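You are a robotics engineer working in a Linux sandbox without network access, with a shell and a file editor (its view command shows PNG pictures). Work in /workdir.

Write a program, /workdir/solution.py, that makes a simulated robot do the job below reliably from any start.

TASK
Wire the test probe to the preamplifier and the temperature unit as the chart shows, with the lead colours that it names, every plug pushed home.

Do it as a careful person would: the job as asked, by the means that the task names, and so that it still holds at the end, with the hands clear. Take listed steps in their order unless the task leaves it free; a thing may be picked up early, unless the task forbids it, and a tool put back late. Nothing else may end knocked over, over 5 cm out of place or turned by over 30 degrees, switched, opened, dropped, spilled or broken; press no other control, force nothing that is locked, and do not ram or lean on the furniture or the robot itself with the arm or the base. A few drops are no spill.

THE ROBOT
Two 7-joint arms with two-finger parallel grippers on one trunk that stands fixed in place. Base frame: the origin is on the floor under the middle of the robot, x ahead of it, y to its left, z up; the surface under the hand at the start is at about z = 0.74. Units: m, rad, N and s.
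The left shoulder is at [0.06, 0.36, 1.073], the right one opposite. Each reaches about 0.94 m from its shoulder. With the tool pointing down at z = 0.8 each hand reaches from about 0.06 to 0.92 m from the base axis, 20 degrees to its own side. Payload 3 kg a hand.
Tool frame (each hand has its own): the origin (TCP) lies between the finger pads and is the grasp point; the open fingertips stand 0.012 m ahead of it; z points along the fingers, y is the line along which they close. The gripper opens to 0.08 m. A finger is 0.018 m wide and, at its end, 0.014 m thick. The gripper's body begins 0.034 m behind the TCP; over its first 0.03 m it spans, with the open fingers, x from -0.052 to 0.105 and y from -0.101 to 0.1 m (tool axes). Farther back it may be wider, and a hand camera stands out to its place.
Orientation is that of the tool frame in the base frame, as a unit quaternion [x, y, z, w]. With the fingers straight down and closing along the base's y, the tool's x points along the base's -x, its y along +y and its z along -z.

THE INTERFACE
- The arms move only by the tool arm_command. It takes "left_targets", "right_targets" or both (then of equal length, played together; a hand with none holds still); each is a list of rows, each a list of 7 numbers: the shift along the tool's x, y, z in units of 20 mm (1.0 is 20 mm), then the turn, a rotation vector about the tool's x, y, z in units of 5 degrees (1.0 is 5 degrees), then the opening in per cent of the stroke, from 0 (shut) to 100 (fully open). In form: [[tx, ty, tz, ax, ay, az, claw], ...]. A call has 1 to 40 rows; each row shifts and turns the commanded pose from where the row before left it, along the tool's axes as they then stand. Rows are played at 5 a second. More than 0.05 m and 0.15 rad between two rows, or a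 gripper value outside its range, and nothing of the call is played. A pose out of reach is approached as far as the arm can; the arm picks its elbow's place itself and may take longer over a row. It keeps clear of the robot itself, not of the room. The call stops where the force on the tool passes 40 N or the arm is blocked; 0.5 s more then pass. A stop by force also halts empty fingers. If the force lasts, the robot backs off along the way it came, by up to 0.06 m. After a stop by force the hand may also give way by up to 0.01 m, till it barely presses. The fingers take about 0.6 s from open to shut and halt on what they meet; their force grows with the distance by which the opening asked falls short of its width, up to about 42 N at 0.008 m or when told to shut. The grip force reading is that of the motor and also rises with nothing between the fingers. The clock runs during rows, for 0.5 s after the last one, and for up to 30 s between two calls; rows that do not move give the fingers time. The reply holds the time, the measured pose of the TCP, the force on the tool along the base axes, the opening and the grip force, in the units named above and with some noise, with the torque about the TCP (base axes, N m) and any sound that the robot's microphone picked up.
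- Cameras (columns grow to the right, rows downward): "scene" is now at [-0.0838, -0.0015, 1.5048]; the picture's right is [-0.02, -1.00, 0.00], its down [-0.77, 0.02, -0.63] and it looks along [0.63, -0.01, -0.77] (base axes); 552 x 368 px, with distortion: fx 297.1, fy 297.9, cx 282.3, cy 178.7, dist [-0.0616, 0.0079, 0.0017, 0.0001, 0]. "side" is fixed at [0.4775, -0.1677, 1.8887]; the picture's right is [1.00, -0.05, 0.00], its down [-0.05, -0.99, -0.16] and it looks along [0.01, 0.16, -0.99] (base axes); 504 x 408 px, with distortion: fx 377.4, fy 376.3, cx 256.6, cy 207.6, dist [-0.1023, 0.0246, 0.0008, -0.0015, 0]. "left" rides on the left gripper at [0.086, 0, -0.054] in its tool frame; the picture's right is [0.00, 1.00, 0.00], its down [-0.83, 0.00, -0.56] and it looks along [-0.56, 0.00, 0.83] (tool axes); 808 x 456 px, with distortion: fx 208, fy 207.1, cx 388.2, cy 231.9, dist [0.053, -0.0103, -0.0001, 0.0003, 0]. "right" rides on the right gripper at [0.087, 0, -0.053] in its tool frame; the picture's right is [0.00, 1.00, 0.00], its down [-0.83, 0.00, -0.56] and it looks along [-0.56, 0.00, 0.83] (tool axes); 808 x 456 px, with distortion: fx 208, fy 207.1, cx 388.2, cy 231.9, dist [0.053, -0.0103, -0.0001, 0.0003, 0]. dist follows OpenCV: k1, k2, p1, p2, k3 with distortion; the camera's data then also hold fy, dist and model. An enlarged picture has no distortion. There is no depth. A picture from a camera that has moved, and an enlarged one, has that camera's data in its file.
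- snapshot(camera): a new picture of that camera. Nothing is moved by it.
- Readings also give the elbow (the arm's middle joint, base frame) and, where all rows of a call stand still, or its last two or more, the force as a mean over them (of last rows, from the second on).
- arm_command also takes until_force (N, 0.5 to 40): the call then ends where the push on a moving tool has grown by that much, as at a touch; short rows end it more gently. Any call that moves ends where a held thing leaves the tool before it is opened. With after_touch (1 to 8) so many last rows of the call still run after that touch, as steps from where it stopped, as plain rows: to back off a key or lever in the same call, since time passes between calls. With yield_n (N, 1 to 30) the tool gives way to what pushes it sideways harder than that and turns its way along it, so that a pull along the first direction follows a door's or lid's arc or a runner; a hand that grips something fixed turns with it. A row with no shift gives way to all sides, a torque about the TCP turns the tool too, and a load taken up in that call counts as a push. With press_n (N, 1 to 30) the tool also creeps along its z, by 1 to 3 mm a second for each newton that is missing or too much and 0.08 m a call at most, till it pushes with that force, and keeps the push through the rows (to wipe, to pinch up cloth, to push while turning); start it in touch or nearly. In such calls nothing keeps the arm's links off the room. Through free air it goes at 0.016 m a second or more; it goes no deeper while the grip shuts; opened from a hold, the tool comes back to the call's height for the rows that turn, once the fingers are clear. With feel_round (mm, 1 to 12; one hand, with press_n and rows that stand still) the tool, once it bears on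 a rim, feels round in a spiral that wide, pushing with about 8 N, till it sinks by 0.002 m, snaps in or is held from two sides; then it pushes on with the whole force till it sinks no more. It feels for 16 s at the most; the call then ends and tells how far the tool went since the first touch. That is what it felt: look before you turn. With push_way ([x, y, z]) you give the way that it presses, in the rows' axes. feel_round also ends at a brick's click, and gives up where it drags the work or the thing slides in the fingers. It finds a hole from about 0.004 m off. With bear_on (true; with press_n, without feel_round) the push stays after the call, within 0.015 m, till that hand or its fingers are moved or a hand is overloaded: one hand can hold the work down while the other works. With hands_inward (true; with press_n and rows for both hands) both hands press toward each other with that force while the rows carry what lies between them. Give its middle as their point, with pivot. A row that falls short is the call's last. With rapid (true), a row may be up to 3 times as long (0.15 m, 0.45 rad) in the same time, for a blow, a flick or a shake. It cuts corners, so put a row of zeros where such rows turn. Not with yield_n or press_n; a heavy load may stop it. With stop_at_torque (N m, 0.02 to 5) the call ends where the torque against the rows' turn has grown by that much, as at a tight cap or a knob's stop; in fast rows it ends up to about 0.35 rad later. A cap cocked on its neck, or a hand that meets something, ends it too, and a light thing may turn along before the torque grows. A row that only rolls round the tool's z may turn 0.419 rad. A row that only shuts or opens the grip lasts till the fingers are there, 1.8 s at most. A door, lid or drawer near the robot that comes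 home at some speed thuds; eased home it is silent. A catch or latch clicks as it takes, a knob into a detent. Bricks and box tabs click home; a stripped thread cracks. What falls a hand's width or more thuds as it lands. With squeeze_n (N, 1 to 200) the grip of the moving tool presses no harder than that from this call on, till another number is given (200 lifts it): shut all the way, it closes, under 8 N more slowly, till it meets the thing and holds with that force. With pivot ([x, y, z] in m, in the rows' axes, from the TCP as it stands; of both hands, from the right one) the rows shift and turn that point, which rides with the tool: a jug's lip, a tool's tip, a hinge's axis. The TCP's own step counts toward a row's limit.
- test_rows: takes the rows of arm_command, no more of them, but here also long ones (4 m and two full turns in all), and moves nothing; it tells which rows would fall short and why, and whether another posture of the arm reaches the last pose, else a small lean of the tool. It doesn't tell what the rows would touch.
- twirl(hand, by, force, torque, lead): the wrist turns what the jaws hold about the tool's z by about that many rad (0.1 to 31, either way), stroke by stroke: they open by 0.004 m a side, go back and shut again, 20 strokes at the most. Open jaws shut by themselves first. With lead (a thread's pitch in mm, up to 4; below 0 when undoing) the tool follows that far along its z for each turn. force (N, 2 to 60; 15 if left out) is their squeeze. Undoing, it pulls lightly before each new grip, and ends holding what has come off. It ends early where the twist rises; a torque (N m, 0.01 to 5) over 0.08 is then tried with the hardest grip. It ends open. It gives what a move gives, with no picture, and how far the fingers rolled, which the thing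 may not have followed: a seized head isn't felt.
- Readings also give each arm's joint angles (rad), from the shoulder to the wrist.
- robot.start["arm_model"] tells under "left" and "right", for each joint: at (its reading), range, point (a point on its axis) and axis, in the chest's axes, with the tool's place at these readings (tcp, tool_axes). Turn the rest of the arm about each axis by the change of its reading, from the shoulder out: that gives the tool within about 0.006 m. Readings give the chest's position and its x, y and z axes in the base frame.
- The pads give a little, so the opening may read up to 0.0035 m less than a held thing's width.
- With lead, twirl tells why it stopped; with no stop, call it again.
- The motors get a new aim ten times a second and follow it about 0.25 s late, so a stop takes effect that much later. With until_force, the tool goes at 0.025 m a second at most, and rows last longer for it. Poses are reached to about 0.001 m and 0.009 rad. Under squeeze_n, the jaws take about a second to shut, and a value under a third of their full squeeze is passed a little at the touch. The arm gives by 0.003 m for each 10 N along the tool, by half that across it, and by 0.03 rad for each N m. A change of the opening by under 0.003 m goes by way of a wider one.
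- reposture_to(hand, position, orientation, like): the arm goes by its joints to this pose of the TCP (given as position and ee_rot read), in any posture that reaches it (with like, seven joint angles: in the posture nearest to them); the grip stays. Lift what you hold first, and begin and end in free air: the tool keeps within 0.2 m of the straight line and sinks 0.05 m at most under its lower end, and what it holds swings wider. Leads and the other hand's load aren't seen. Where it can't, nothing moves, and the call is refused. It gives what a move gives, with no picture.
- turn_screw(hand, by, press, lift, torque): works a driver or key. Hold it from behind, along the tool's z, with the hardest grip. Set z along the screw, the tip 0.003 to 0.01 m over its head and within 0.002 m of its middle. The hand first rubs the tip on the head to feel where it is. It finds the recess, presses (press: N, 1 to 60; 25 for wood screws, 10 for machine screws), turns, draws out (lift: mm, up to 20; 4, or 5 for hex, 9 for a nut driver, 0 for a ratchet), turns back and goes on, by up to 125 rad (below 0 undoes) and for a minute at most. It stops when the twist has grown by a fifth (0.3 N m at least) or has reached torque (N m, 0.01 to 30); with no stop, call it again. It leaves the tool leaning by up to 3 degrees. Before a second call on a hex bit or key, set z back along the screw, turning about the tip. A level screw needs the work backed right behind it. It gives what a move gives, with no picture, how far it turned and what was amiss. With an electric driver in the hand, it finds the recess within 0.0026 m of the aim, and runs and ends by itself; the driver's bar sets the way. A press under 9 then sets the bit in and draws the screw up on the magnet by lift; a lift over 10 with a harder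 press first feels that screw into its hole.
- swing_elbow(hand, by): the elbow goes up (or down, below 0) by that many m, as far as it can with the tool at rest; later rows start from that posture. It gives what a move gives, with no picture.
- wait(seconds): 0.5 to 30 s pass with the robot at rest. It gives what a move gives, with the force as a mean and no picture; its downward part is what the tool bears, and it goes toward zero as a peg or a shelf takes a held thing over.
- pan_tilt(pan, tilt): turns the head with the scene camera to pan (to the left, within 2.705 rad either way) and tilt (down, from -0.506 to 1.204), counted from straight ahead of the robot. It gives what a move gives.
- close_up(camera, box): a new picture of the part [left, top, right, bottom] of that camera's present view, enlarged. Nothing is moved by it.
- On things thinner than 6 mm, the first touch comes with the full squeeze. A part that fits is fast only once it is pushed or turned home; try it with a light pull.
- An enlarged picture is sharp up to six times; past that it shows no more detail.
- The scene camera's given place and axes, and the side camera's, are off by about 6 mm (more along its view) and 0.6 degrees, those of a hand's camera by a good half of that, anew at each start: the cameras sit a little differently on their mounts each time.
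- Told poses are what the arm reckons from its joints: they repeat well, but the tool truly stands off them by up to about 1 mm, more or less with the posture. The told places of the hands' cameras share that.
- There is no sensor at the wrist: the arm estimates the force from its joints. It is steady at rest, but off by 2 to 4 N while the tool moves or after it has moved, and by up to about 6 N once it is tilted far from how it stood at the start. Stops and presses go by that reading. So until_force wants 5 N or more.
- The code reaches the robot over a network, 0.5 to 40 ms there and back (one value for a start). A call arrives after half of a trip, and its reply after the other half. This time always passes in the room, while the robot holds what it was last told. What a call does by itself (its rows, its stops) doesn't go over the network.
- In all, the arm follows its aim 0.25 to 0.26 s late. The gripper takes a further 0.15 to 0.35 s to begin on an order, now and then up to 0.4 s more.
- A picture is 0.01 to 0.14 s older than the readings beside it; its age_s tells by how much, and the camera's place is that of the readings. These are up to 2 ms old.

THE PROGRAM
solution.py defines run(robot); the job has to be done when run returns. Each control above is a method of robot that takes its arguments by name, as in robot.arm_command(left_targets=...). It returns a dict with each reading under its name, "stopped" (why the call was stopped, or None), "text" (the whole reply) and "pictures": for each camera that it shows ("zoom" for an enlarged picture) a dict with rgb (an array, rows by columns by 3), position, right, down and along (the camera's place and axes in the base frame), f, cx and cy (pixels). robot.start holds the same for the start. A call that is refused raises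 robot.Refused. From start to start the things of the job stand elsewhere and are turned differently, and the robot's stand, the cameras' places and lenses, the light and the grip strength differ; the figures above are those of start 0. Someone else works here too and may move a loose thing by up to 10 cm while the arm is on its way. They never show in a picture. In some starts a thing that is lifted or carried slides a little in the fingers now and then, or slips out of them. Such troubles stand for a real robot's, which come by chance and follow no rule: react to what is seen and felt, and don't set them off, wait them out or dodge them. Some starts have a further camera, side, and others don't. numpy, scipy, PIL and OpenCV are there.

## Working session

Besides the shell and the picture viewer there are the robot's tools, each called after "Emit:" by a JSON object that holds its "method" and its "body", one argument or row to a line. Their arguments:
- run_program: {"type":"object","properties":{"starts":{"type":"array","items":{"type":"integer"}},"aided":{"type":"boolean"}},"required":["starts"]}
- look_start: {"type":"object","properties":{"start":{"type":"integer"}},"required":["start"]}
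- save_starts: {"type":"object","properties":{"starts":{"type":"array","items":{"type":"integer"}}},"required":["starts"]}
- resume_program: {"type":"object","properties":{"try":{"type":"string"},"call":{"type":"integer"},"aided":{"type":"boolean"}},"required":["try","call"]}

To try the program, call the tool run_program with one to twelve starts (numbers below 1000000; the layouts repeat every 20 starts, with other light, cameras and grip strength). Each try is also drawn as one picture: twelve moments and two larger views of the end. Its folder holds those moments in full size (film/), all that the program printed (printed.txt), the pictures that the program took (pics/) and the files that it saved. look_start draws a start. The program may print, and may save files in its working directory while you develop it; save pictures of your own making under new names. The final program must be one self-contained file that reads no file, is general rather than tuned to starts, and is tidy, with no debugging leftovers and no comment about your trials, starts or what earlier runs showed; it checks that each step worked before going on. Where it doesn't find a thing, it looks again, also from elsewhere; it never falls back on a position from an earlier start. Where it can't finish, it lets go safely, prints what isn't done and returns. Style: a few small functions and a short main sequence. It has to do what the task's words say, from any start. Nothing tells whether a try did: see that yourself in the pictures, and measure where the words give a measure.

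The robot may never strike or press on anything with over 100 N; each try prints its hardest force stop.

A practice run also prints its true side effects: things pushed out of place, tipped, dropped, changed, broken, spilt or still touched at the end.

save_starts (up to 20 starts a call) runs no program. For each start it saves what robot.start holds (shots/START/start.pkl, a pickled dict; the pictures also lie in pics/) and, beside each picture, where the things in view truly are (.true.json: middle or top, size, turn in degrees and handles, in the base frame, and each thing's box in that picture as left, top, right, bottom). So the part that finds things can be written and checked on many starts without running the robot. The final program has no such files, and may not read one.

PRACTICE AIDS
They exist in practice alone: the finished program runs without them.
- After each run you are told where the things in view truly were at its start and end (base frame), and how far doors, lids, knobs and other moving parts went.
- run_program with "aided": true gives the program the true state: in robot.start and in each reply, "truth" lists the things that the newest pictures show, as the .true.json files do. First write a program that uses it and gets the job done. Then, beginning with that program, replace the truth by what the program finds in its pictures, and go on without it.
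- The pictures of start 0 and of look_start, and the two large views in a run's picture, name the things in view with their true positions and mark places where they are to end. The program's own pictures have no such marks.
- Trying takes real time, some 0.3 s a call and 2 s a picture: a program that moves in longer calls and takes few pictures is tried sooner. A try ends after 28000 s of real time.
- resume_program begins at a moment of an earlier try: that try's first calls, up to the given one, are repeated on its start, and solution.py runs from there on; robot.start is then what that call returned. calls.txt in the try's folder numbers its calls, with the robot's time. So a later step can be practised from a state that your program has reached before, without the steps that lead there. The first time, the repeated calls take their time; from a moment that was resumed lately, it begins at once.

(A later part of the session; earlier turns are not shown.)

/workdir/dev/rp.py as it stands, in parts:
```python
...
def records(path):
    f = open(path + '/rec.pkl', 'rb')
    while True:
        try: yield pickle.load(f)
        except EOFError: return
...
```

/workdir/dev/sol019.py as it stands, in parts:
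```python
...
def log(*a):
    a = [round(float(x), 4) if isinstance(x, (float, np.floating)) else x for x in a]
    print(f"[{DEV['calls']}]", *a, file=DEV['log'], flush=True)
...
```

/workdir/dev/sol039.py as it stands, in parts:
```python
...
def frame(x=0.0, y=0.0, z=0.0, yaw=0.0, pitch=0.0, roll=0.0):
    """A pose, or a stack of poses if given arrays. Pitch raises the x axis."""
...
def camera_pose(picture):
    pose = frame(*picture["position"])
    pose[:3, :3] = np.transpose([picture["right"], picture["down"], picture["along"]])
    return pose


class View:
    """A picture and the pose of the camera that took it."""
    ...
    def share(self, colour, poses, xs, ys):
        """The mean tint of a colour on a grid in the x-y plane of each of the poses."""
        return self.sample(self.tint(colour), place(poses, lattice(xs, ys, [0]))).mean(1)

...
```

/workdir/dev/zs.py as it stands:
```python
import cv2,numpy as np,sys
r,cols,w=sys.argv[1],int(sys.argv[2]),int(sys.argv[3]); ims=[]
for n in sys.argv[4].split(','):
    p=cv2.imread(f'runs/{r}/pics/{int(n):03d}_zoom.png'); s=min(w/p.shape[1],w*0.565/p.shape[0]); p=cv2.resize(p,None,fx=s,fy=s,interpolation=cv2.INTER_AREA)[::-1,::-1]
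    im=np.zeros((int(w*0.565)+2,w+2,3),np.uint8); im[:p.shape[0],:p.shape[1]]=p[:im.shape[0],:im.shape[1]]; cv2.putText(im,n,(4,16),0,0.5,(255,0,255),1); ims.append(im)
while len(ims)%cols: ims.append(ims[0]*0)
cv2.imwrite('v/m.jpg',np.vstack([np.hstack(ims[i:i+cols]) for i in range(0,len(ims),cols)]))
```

```bash
cd /workdir && cp dev/sol039.py solution.py; grep -v "    t=" runs/051_start86/log.txt | cut -c1-420 | awk 'NR<32 || /CHOOSE/'
```

```text
[6] calibrate left [-0.3763 -0.6281 -4.0874  0.1493] 22.9743
[11] calibrate right [ 2.6485 -1.3175 -5.5486 -0.1915] 19.058
[25] BOX (0.5650 0.2747 0.7850 y1.0 p-0.0 r0.0)
[30] BOX (0.5762 0.0182 0.7850 y-4.0 p-0.0 r0.0)
[35] BOX (0.6261 -0.2006 0.7850 y-19.0 p-0.0 r0.0)
[50] STATE [('yellow', False), ('blue', True), ('green', True), ('green', True), ('blue', True), ('yellow', False), ('red', True), ('red', True)]
[55] cand yellow (0.5133 -0.0280 0.7480 y22.0 p-0.0 r0.0) 0.21
[60] cand yellow (0.5105 -0.0264 0.7480 y23.4 p-0.0 r0.0) 0.2344
[60] cand yellow (0.4879 -0.2319 0.7480 y19.7 p-0.0 r0.0) 0.2136
[60] SURVEY y(0.4879 -0.2319 0.7480 y19.7 ) y(0.5105 -0.0264 0.7480 y23.4 ) 28
[60] OPT 0.4504 right (0.4879 -0.2319 0.7480 y19.7 p-0.0 r0.0) 0 (0.5744 -0.0067 0.7850 y-4.0 p-0.0 r0.0)
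[60] OPT 0.602 right (0.4879 -0.2319 0.7480 y19.7 p-0.0 r0.0) -15 (0.5744 -0.0067 0.7850 y-4.0 p-0.0 r0.0)
[60] OPT 0.6034 right (0.4879 -0.2319 0.7480 y19.7 p-0.0 r0.0) 15 (0.5744 -0.0067 0.7850 y-4.0 p-0.0 r0.0)
[60] OPT 0.7569 right (0.4879 -0.2319 0.7480 y19.7 p-0.0 r0.0) -30 (0.5744 -0.0067 0.7850 y-4.0 p-0.0 r0.0)
[60] OPT 0.8379 left (0.4879 -0.2319 0.7480 y19.7 p-0.0 r0.0) -30 (0.5646 0.2997 0.7850 y1.0 p-0.0 r0.0)
[60] OPT 0.8813 right (0.4879 -0.2319 0.7480 y19.7 p-0.0 r0.0) 30 (0.5744 -0.0067 0.7850 y-4.0 p-0.0 r0.0)
[60] OPT 0.9014 left (0.4879 -0.2319 0.7480 y19.7 p-0.0 r0.0) -15 (0.5646 0.2997 0.7850 y1.0 p-0.0 r0.0)
[60] OPT 0.9083 left (0.4879 -0.2319 0.7480 y19.7 p-0.0 r0.0) -30 (0.5744 -0.0067 0.7850 y-4.0 p-0.0 r0.0)
[60] OPT 0.9718 left (0.4879 -0.2319 0.7480 y19.7 p-0.0 r0.0) -15 (0.5744 -0.0067 0.7850 y-4.0 p-0.0 r0.0)
[60] OPT 1.1676 left (0.4879 -0.2319 0.7480 y19.7 p-0.0 r0.0) 0 (0.5646 0.2997 0.7850 y1.0 p-0.0 r0.0)
[60] OPT 1.238 left (0.4879 -0.2319 0.7480 y19.7 p-0.0 r0.0) 0 (0.5744 -0.0067 0.7850 y-4.0 p-0.0 r0.0)
[60] OPT 1.7605 left (0.4879 -0.2319 0.7480 y19.7 p-0.0 r0.0) 15 (0.5646 0.2997 0.7850 y1.0 p-0.0 r0.0)
[60] OPT 1.8309 left (0.4879 -0.2319 0.7480 y19.7 p-0.0 r0.0) 15 (0.5744 -0.0067 0.7850 y-4.0 p-0.0 r0.0)
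[60] OPT 2.3453 right (0.4879 -0.2319 0.7480 y19.7 p-0.0 r0.0) 0 (0.5646 0.2997 0.7850 y1.0 p-0.0 r0.0)
[61] PLACE yellow (0.3950 0.2594 0.7480 y0.0 p-0.0 r0.0) 1.0278
[62] NOREACH right 10 (0.4794 -0.2350 0.7556 y19.7 p23.0 r-0.0) [('right hand would fall short', 'row 5, 6, 7, 8, 9, 10 (row 5: the arm is stretched; short by 0.009 m and 0.0 rad; another posture of the arm reaches the last pose)')] [[0.48, -0.23, 1.27], [0.49, 0.26, 1.27], [0.49, 0.26, 1.21], [0.4, 0.26, 1.09], [0.4, 0.13, 0.97], [0.5, -0.0, 0.9], [0.55, -0.01, 0.79]]
[63] PLACE yellow (0.3950 0.2594 0.7480 y0.0 p-0.0 r0.0) 1.0278
[64] NOREACH right 10 (0.4806 -0.2346 0.7556 y4.7 p23.0 r0.0) [('right hand would fall short', 'row 5, 6, 7, 8, 9, 10 (row 5: the arm is stretched; short by 0.009 m and 0.0 rad; another posture of the arm reaches the last pose)')] [[0.48, -0.23, 1.27], [0.49, 0.26, 1.27], [0.49, 0.26, 1.21], [0.4, 0.26, 1.09], [0.4, 0.13, 0.97], [0.5, -0.0, 0.9], [0.55, -0.01, 0.79]]
[65] PLACE yellow (0.3950 0.2594 0.7480 y0.0 p-0.0 r0.0) 1.0278
[66] NOREACH right 10 (0.4806 -0.2346 0.7556 y34.7 p23.0 r0.0) [('right hand would fall short', 'row 5, 6, 7, 8, 9, 10 (row 5: the arm is stretched; short by 0.009 m and 0.0 rad; another posture of the arm reaches the last pose)')] [[0.48, -0.23, 1.27], [0.49, 0.26, 1.27], [0.49, 0.26, 1.21], [0.4, 0.26, 1.09], [0.4, 0.13, 0.97], [0.5, -0.0, 0.9], [0.55, -0.01, 0.79]]
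[67] PLACE yellow (0.3950 0.2594 0.7480 y0.0 p-0.0 r0.0) 1.0278
[82] CHOOSE 2.3686 right cable0.065 yellow (0.4263 -0.2513 0.7429 y4.7 p-0.0 r0.0) skew 0.0 clutter 0.0 None
```

```bash
cd /workdir && sed -n 576,614p runs/044_start87/calls.txt | tr '\n' ';'; python3 dev/zs.py 044_start87 4 480 615,629,631,639,643,663,679,918,920,928,932,962
```

```text
576 906.2 s arm_command;577 908.5 s arm_command;578 908.5 s close_up;579 912.1 s arm_command;580 912.1 s close_up;581 913.6 s arm_command;582 914.4 s arm_command;583 915.9 s arm_command;584 917.2 s arm_command;585 918.7 s arm_command;586 923.7 s arm_command;587 930.2 s arm_command;588 930.2 s close_up;589 932.7 s arm_command;590 936.1 s arm_command;591 937.6 s arm_command;592 937.6 s close_up;593 938.7 s arm_command;594 939.5 s arm_command;595 940.6 s arm_command;596 941.7 s arm_command;597 942.8 s arm_command;598 943.9 s arm_command;599 945.0 s arm_command;600 946.1 s arm_command;601 947.2 s arm_command;602 948.4 s arm_command;603 949.5 s arm_command;604 950.6 s arm_command;605 951.6 s arm_command;606 952.3 s arm_command;607 953.9 s arm_command;608 955.4 s arm_command;609 955.4 s test_rows;610 956.3 s arm_command;611 956.3 s close_up;612 957.5 s arm_command;613 961.3 s arm_command;614 962.0 s arm_command;
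```

View /workdir/v/m.jpg

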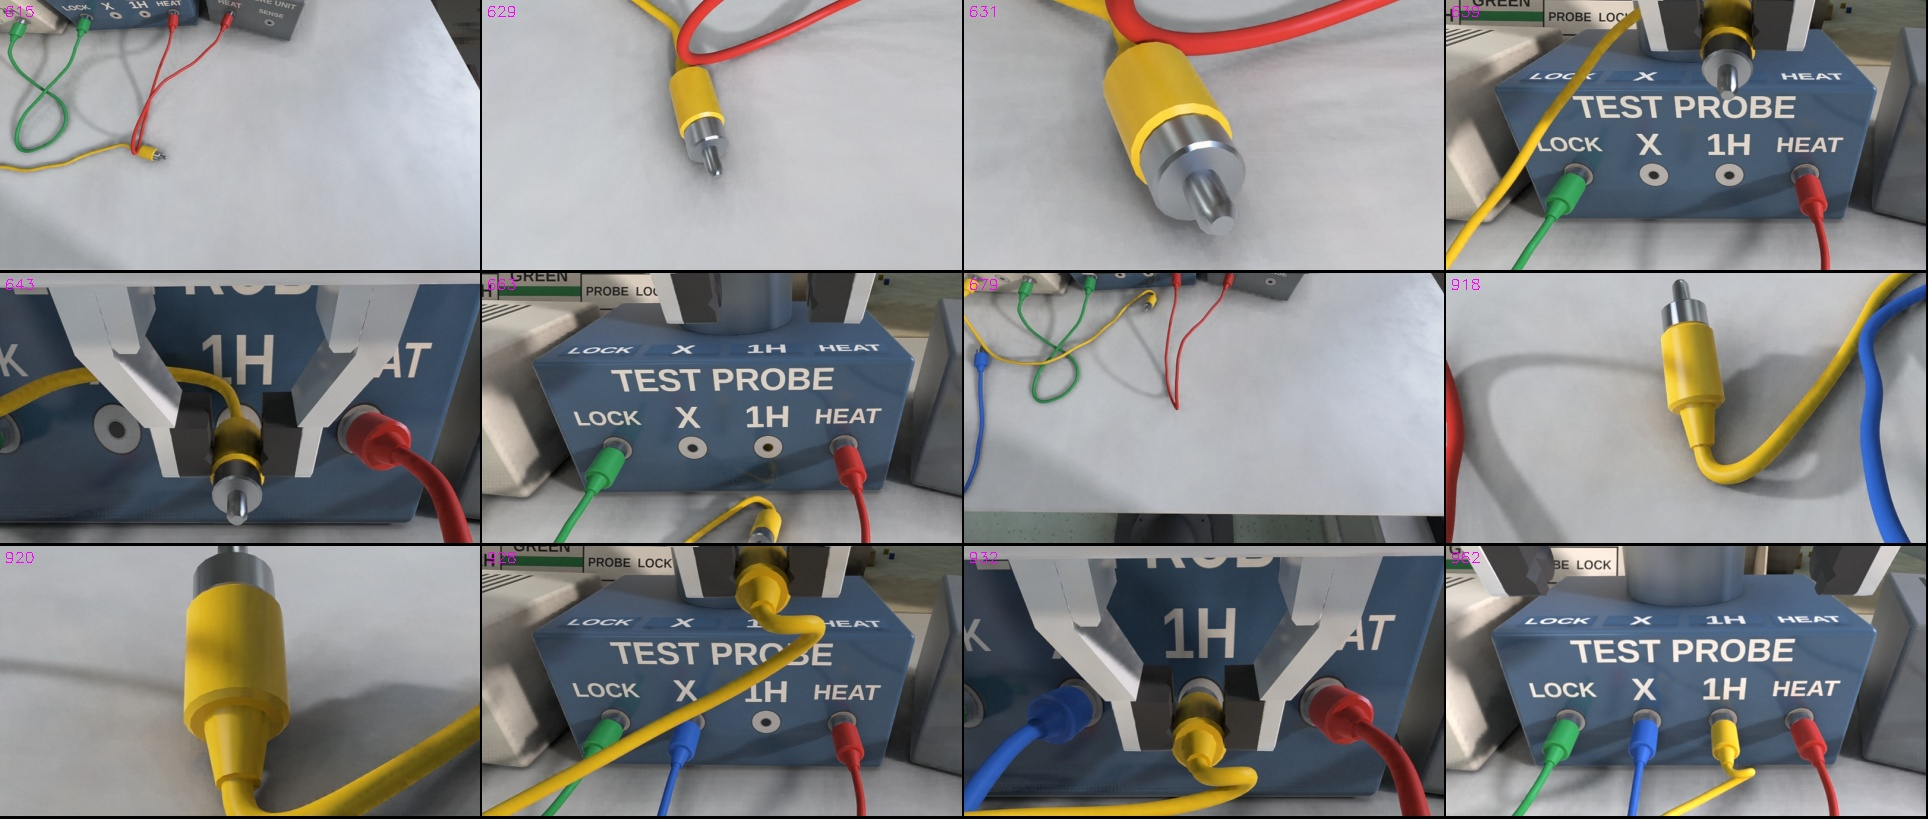

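```bash
cd /workdir && cat src/d_plugs.py; cat dev/zs.py; cat runs/044_start87/pics/631_zoom.json
```

```text
# ---------------------------------------------------------------- seeing plugs and cables

def plug_outline(plug, eye):
    """Points on the outline of a plug's coloured part as seen from eye, and the ways outward, in the plug's axes."""
    sight = place(inv(plug), eye)[0]
    sight /= norm(sight)
    axis = np.array([1.0, 0, 0])
    side = np.cross(axis, sight) / norm(np.cross(axis, sight))
    bulge, ahead, slant = np.cross(axis, side) * np.sign(sight[0]), np.cross(sight, side), abs(sight[0])
    edges = [(x * axis + sign * RADIUS * side, sign * side)
             for x in np.linspace(REAR, FRONT, 2 + round(7 * norm(sight[1:]))) for sign in (-1, 1)]
    edges += [((REAR - back) * axis + sign * (0.0057 - 0.18 * back) * side, sign * side)
              for back in np.linspace(0.003, 0.012, 4) for sign in (-1, 1) if back * norm(sight[1:]) > RADIUS * slant]
    for angle, (x, sign) in product(np.radians(np.arange(18, 180, 12)), ((FRONT, 1), (REAR, -1))):
        if sign > 0 or abs(np.cos(angle)) > 0.65:
            way = slant * np.cos(angle) * side + sign * np.sin(angle) * ahead
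            edges.append((x * axis + RADIUS * (np.cos(angle) * side + sign * np.sin(angle) * bulge), way / norm(way)))
    return np.swapaxes(edges, 0, 1)


def edge_contrast(view, image, plug, poses, gaps):
    """For each of the poses near plug: by how much the image is stronger inside the outline than outside."""
    points, ways = plug_outline(plug, spot(view.pose))
    return np.mean([view.sample(image, place(poses, points - gap * ways))
                    - view.sample(image, place(poses, points + gap * ways)) for gap in gaps], axis=(0, 2))


def fit_plug(views, colour, plug, spread, pivot=0.0):
    """The pose near plug whose outline best fits the views, and its contrast.

    Spread is the doubt in x, y, z, yaw and pitch; the turns are about a point that far ahead of the middle.
    """
    tints = [cv2.GaussianBlur(view.tint(colour), (0, 0), 1) for view in views]

    def moved(trials):
        return plug @ frame(pivot) @ frame(*trials.T) @ frame(-pivot)

    def contrast(trials):
        poses = moved(trials)
        return np.mean([edge_contrast(view, tint, plug, poses, gaps) for view, tint in zip(views, tints)], axis=0)

    for gaps, scale in (((0.001, 0.002, 0.004), 1), ((0.0004, 0.0008, 0.0016), 0.4)):
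        best, score = search(contrast, scale * np.array(spread), rounds=10)
        plug = moved(best)
    return plug, score


def from_above(view, colour, middle, size):
    """A colour's tint on a level square, a millimetre to the pixel, and all turns of a pose at one of its pixels."""
    above = frame(*middle, pitch=-90)
    plan = view.flat(view.tint(colour), above, size, size, 0.001)
    return plan, lambda pixel: frame(*place(above, [0, *(len(plan) // 2 - pixel) * 0.001])[0], np.arange(0, 360, 5))


def loose_plugs(view, colour, middle, size):
    """Plugs of a colour that lie within a square of the table, as (contrast, pose)."""
    plan, turns_at = from_above(view, colour, [*middle[:2], PLUG_Z], size)
    solid = np.uint8(cv2.GaussianBlur(plan, (0, 0), 1.2) > 0.25)
    cores = cv2.erode(solid, cv2.getStructuringElement(cv2.MORPH_ELLIPSE, (11, 11)))
    _, _, stats, centres = cv2.connectedComponentsWithStats(cores)
    found = []
    for centre in centres[1:][stats[1:, cv2.CC_STAT_AREA] < 700]:
        turns = turns_at(centre)
        along = view.share(colour, turns, np.linspace(-0.026, -0.012, 8), [-0.002, 0, 0.002])
        beyond = view.share(colour, turns, [0.015, 0.021], [-0.004, 0.004])
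        plug, score = max((fit_plug([view], colour, turns[np.argmax(along - beyond)] @ frame(yaw=flip) @ frame(0.003),
                                    [0.003, 0.002, 0, 8, 0]) for flip in (0, 180)), key=lambda fit: fit[1])
        #D log('cand', colour, pp(plug), score)
        if score > 0.125:
            found.append((score, plug))
    return found


def mark_pin(view, colour, plug):
    """Count a plug's bare metal end as part of its lead in a view."""
    ends = view.pixels(place(plug, lattice([FRONT, TIP], [0], [0]))).astype(int).tolist()
    cv2.line(view.tint(colour), *ends, 1, round(RADIUS * view.lens[0, 0] / norm(spot(plug) - spot(view.pose))))


def cable_pieces(view, colour, middle, size):
    """Poses along the straight pieces of a colour's cable within a square of the table."""
    plan, turns_at = from_above(view, colour, [*middle[:2], CABLE_Z], size)
    plan, length, found = cv2.GaussianBlur(plan, (0, 0), 1.5), np.linspace(-0.014, 0.014, 15), []
    while plan.max() > 0.2:
        pixel = cv2.minMaxLoc(plan)[3]
        cv2.circle(plan, pixel, 12, 0, cv2.FILLED)
        turns = turns_at(np.array(pixel))
        contrast = view.share(colour, turns, length, [0]) - 2 * view.share(colour, turns, length, [-0.006, 0.006])
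        if contrast.max() > 0.25:
            found.append(turns[np.argmax(contrast)])
    return found


def follow_cable(view, colour, plug):
    """The cable behind a loose plug, as (length of cable up to there, pose), as far as it can be followed."""
    pose = plug @ frame(-0.025)
    for slack in np.arange(0.035, 0.13, 0.01):
        steps = raised(pose, np.interp(slack, [0.03, 0.07], [PLUG_Z, CABLE_Z])) @ frame(yaw=np.arange(-36, 37, 3))
        contrast = view.share(colour, steps, np.linspace(-0.018, -0.004, 8), [0])
        if contrast.max() < 0.15:
            return
        pose = steps[np.argmax(contrast)] @ frame(-0.01)
        yield slack, pose
import cv2,numpy as np,sys
r,cols,w=sys.argv[1],int(sys.argv[2]),int(sys.argv[3]); ims=[]
for n in sys.argv[4].split(','):
    p=cv2.imread(f'runs/{r}/pics/{int(n):03d}_zoom.png'); s=min(w/p.shape[1],w*0.565/p.shape[0]); p=cv2.resize(p,None,fx=s,fy=s,interpolation=cv2.INTER_AREA)[::-1,::-1]
    im=np.zeros((int(w*0.565)+2,w+2,3),np.uint8); im[:p.shape[0],:p.shape[1]]=p[:im.shape[0],:im.shape[1]]; cv2.putText(im,n,(4,16),0,0.5,(255,0,255),1); ims.append(im)
while len(ims)%cols: ims.append(ims[0]*0)
cv2.imwrite('v/m.jpg',np.vstack([np.hstack(ims[i:i+cols]) for i in range(0,len(ims),cols)]))
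{"position": [0.3278, -0.1396, 0.8148], "right": [-0.8661, 0.4999, -0.0061], "down": [0.2669, 0.4725, 0.84], "along": [0.4227, 0.7259, -0.5426], "f": 1244.5, "cx": 419.9, "cy": 274.8, "age_s": 0.071}
```

```bash
cd /workdir && cat dev/rp.py; ls runs/*/rec.pkl | wc -l; ls -d runs/03[0-9]_* | tr '\n' ' '; grep -h "MEASURE\|FLAT" runs/037_start6[0-1]/log.txt | head -5; cat dev/sub.py
```

```text
import sys, pickle, os, glob, json, cv2, numpy as np
sys.path.insert(0, '/workdir')
def records(path):
    f = open(path + '/rec.pkl', 'rb')
    while True:
        try: yield pickle.load(f)
        except EOFError: return
def dec(r):
    return dict(r, pictures={c: dict(p, rgb=cv2.imdecode(p['rgb'], 1)) for c, p in r['pictures'].items()})
class End(BaseException): pass
class Replay:
    replay = True
    class Refused(Exception): pass
    def __init__(s, path, S, until=10**9):
        s.rec = list(records(path)); s.start = dec(s.rec[0][2]); s.i = 0; s.S = S; s.until = until
    def __getattr__(s, name):
        def call(**kw):
            s.i += 1
            if s.i >= min(len(s.rec), s.until + 1) or s.rec[s.i][0] != name: raise End(f'at {s.i}: {name} vs {s.rec[s.i][0] if s.i < len(s.rec) else None}')
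            s.S.DEV['calls'] = s.i
            r = dec(s.rec[s.i][2])
            if 'truth' in r: s.S.DEV['truth'] = r['truth']
            s.S.DEV['reply'] = r; s.S.DEV['text'] = r.get('text', '')
            return r
        return call
def replay(path, until=10**9, out=None):
    import solution as S
    os.makedirs('/workdir/v/rp', exist_ok=True)
    S.DEV.update(log=out or sys.stdout, dir='/workdir/v/rp')
    try: S.run(Replay(path, S, until))
    except End as e: print('END', e, file=S.DEV['log'])
if __name__ == '__main__':
    for f in glob.glob('/workdir/v/rp/*'): os.remove(f)
    replay(sys.argv[1], int(sys.argv[2]) if len(sys.argv) > 2 else 10**9)
118
runs/030_start44 runs/030_start45 runs/030_start46 runs/030_start51 runs/030_start52 runs/030_start53 runs/030_start54 runs/030_start55 runs/030_start56 runs/030_start57 runs/030_start58 runs/030_start59 runs/031_start0 runs/031_start1 runs/031_start10 runs/031_start11 runs/031_start2 runs/031_start3 runs/031_start6 runs/031_start7 runs/031_start8 runs/031_start9 runs/032_start1 runs/033_start1 runs/034_start1 runs/035_start1 runs/036_start101 runs/036_start103 runs/036_start107 runs/036_start110 runs/036_start112 runs/036_start113 runs/036_start114 runs/036_start115 runs/036_start116 runs/036_start117 runs/036_start118 runs/036_start119 runs/037_start60 runs/037_start61 runs/037_start62 runs/037_start63 runs/037_start64 runs/037_start65 runs/037_start66 runs/037_start67 runs/037_start68 runs/037_start69 runs/037_start70 runs/037_start71 runs/038_start70 runs/039_start72 runs/039_start73 runs/039_start74 runs/039_start75 runs/039_start76 runs/039_start77 runs/039_start78 runs/039_start79 runs/039_start80 runs/039_start81 runs/039_start82 runs/039_start90 def sub(path, pairs):
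    s=open(path).read()
    for a,b in pairs:
        if isinstance(a,tuple):
            i=s.index(a[0]); j=s.index(a[1],i) if a[1] else len(s); s=s[:i]+b+s[j:]
        else:
            assert s.count(a)==1,(path,a,s.count(a)); s=s.replace(a,b)
    open(path,'w').write(s)grep: runs/037_start6[0-1]/log.txt: No such file or directory
```

```bash
cd /workdir && ls runs/*/rec.pkl | cut -d/ -f2 | tr '\n' ' '; grep -h "MEASURE\|FLAT" runs/036_start101/log.txt | head -4
cat > dev/tl.py <<'E'
import sys,re,glob,pickle,numpy as np,cv2
sys.path.insert(0,'dev'); import sol039 as S, rp
out=[]
for d in sorted(glob.glob('runs/0[23]*/rec.pkl')):
    d=d[:-8]
    try: L=open(d+'/log.txt').read().splitlines()
    except: continue
    want={}; col=None; cal={}
    for l in L:
        m=re.match(r'\[(\d+)\] calibrate (\w+) \[(.*?)\]',l)
        if m: cal[m[2]]=np.array(m[3].split(),float)/[1000,1000,1000,1]
        m=re.match(r'\[(\d+)\] CHOOSE \S+ (\w+) \S+ (\w+)',l)
        if m: side,col=m[2],m[3]
        m=re.match(r'\[(\d+)\] (MEASURE|FLAT) \((\S+) (\S+) (\S+) y(\S+) p(\S+) r\S+\) (\S+)',l)
        if m: want[int(m[1])]=(side,col,S.frame(*map(float,m.groups()[2:7])),float(m[8]))
    if len(cal)<2: continue
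    for i,(name,kw,r) in enumerate(rp.records(d)):
        if i in want and name=='close_up':
            side,col,plug,score=want[i]
            pic=rp.dec(r)['pictures']['zoom']
            v=S.View(pic,S.camera_pose(pic)@S.frame(*cal[side]))
            white=np.median(v.rgb,axis=(0,1)); v=S.View(pic,v.pose,white.mean()/white)
            tail=v.share(col,plug[None],np.linspace(-0.025,-0.016,8),[0])[0]
            out.append((tail,d,i,col,score,v.rgb.astype(np.uint8)[::3,::3]))
out.sort(key=lambda o:o[0])
print(len(out)); print([(round(float(o[0]),2),o[1][5:],o[2],o[3],o[4]) for o in out[:14]]); print(np.percentile([o[0] for o in out],[1,5,50,95]))
cv2.imwrite('v/m.jpg',np.vstack([np.hstack([cv2.resize(o[5],(270,152))[::-1,::-1,::-1] for o in out[k:k+6]]) for k in (0,6)]))
E
python3 dev/tl.py
```

```text
009_start8 010_start8 011_start0 011_start1 011_start10 011_start12 011_start15 011_start19 011_start2 011_start3 011_start5 011_start7 012_start0 012_start4 013_start0 013_start1 014_start0 014_start1 015_start0 015_start1 015_start2 015_start3 016_start10 016_start11 016_start4 016_start5 016_start6 016_start7 016_start8 016_start9 018_start9 019_start10 019_start12 019_start13 019_start19 019_start5 019_start6 020_start13 020_start3 021_start14 021_start19 022_start20 022_start21 022_start22 022_start23 022_start35 022_start36 022_start37 022_start38 023_start23 023_start24 023_start25 023_start26 023_start31 023_start34 023_start35 023_start39 024_start35 025_start35 026_start26 027_start31 028_start40 028_start41 028_start42 028_start43 028_start47 028_start48 028_start49 028_start50 029_start12 029_start13 029_start14 029_start19 029_start4 029_start5 030_start44 030_start45 030_start46 030_start51 030_start52 030_start53 030_start54 030_start55 030_start56 030_start57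 030_start58 030_start59 031_start0 031_start1 031_start10 031_start11 031_start2 031_start3 031_start6 031_start7 031_start8 031_start9 032_start1 033_start1 034_start1 035_start1 036_start101 036_start103 036_start107 036_start110 036_start112 036_start113 036_start114 036_start115 036_start116 036_start117 036_start118 036_start119 038_start70 048_start88 049_start88 050_start86 051_start86 [64] MEASURE (0.5015 0.0507 0.7479 y-0.3 p-0.4 r-0.0) 0.4712 clutter 0.0 T[-0.5 -0.7  0.1] y0 tilt90
[64] FLAT (0.5014 0.0507 0.7480 y-0.3 p-0.0 r0.0) 0.4706 T[-0.4 -0.7  0. ] y0 tilt90
[168] MEASURE (0.4626 0.0902 0.7483 y-14.1 p-2.2 r0.0) 0.432 clutter 0.0 T[ 2.1  1.3 -0.2] y0 tilt90
[168] FLAT (0.4630 0.0901 0.7480 y-14.1 p-0.0 r0.0) 0.4294 T[1.7 1.3 0. ] y0 tilt90Traceback (most recent call last):
  File "/workdir/dev/tl.py", line 15, in <module>
    if m: want[int(m[1])]=(side,col,S.frame(*map(float,m.groups()[2:7])),float(m[8]))
                           ^^^^
NameError: name 'side' is not defined. Did you mean: 'slice'?
```

View /workdir/v/m.jpg

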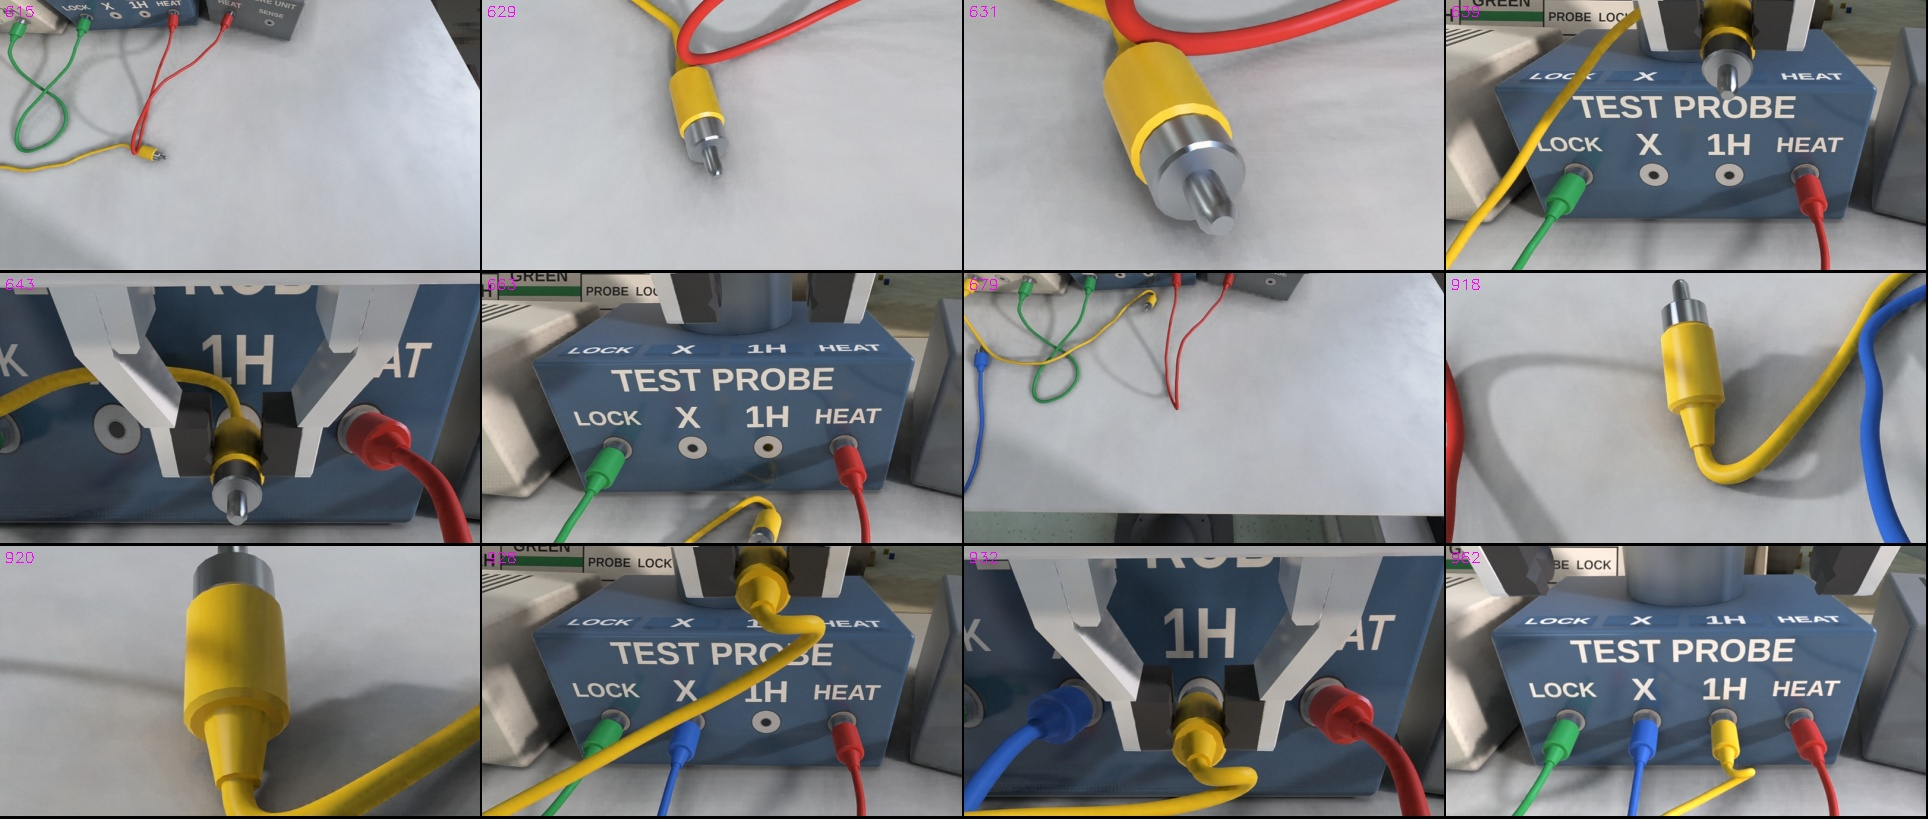

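```bash
cd /workdir && grep -h CHOOSE runs/036_start101/log.txt runs/022_start20/log.txt runs/028_start40/log.txt | awk 'NR%9==1' | cut -c1-120; sed -i "s/runs\/0\[23\]\*\/rec.pkl/runs\/0[23]*\/rec.pkl/; s/want={}; col=None/want={}; col=side=None/; s/        if m: want\[/        if m and col in S.HUES: want[/" dev/tl.py && python3 dev/tl.py
```

```text
[58] CHOOSE -0.8557 right LONG red (0.5028 0.0500 0.7480 y0.5 p-0.0 r0.0) skew 0 clutter 0.0 (0.6286 -0.1819 0.7854 y-13
[464] CHOOSE -6.9589 right plug red (0.5034 -0.0665 0.7480 y85.5 p-0.0 r0.0) skew -15 clutter 0.0 (0.6332 -0.0615 0.7848
[319] CHOOSE -8.9646 right plug blue (0.5291 0.0111 0.7480 y5.7 p-0.0 r0.0) skew 0 clutter 0.0 (0.6348 -0.0685 0.7857 y5
[249] CHOOSE -8.4767 right plug yellow (0.5398 -0.0245 0.7480 y-5.7 p-0.0 r0.0) skew 0 clutter 0.0 (0.6392 -0.1193 0.785
661
[(0.0, '023_start31', 3139, 'red', 0.2509), (0.0, '036_start110', 359, 'yellow', 0.4221), (0.0, '021_start19', 633, 'yellow', 0.2185), (0.21, '031_start10', 537, 'blue', 0.3625), (0.3, '022_start35', 1101, 'red', 0.3905), (0.36, '022_start35', 1139, 'red', 0.3666), (0.37, '022_start35', 1225, 'red', 0.4358), (0.37, '028_start48', 446, 'green', 0.3812), (0.39, '036_start112', 129, 'red', 0.4173), (0.41, '035_start1', 167, 'green', 0.4172), (0.41, '022_start35', 408, 'red', 0.4439), (0.41, '028_start43', 447, 'green', 0.3862), (0.41, '036_start113', 540, 'green', 0.4), (0.42, '028_start48', 331, 'yellow', 0.4195)]
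[0.36537162 0.49570894 0.58498859 0.63674295]
```

View /workdir/v/m.jpg

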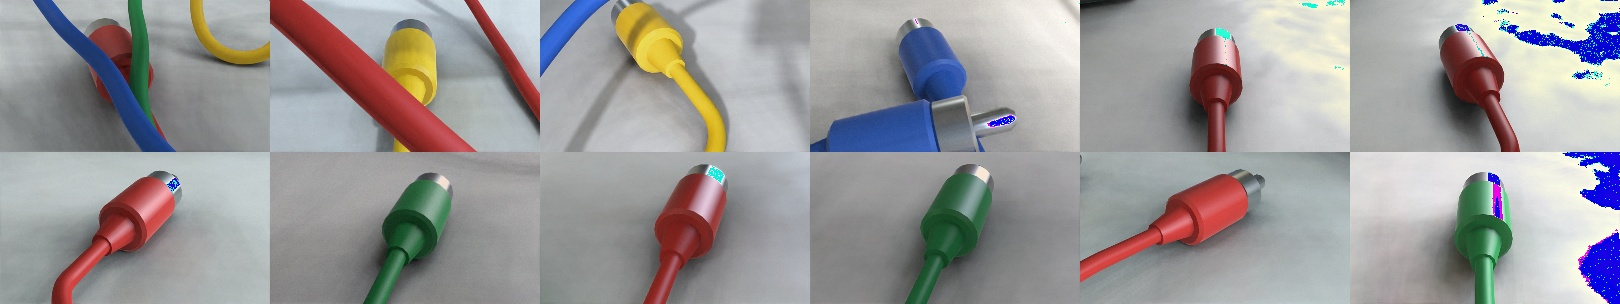

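```bash
cd /workdir && grep -v "    t=" runs/036_start110/log.txt | awk -F'[][]' '$2>=352 && $2<=400' | grep -v "cand\|align\|push" | cut -c1-200
```

```text
[352] PLACE yellow (0.4538 0.0489 0.7480 y0.0 p-0.0 r0.0) 0.849
[353] CHOOSE 0.2025 right plug yellow (0.4748 -0.2352 0.7480 y-7.4 p-0.0 r0.0) skew 0 clutter 0.0 (0.5854 -0.1088 0.7850 y0.8 p-0.0 r0.0)
[357] CLUTTER 0.0
[359] MEASURE (0.4749 -0.2361 0.7489 y-6.6 p-4.2 r0.0) 0.4329 clutter 0.0 T[ 1.2 -0.8 -0.8] y-0 tilt90
[359] FLAT (0.4759 -0.2362 0.7480 y-6.7 p-0.0 r0.0) 0.4221 T[ 0.1 -0.8  0. ] y-0 tilt90
[372] DROP (0.4859 0.0487 1.1623 y0.0 p23.0 r-0.2) 0.0
[374] SNAG dropped
[388] SURVEY g(0.5563 -0.3308 0.7480 y-5.7 ) y(0.4456 0.0831 0.7480 y44.3 ) y(0.4406 0.0387 0.7480 y-6.3 ) g(0.5438 -0.4621 0.7480 y-5.6 ) 48
[389] PLACE yellow (0.4538 0.0489 0.7480 y0.0 p-0.0 r0.0) 0.891
[390] CHOOSE 0.3865 left plug yellow (0.4456 0.0831 0.7480 y44.3 p-0.0 r0.0) skew 0 clutter 0.0 (0.5632 0.1910 0.7852 y1.2 p-0.0 r0.0)
[394] CLUTTER 0.0
[396] MEASURE (0.4449 0.0825 0.7500 y46.8 p3.0 r-0.0) 0.5018 clutter 0.0 T[0.4 0.3 0. ] y178 tilt96
```

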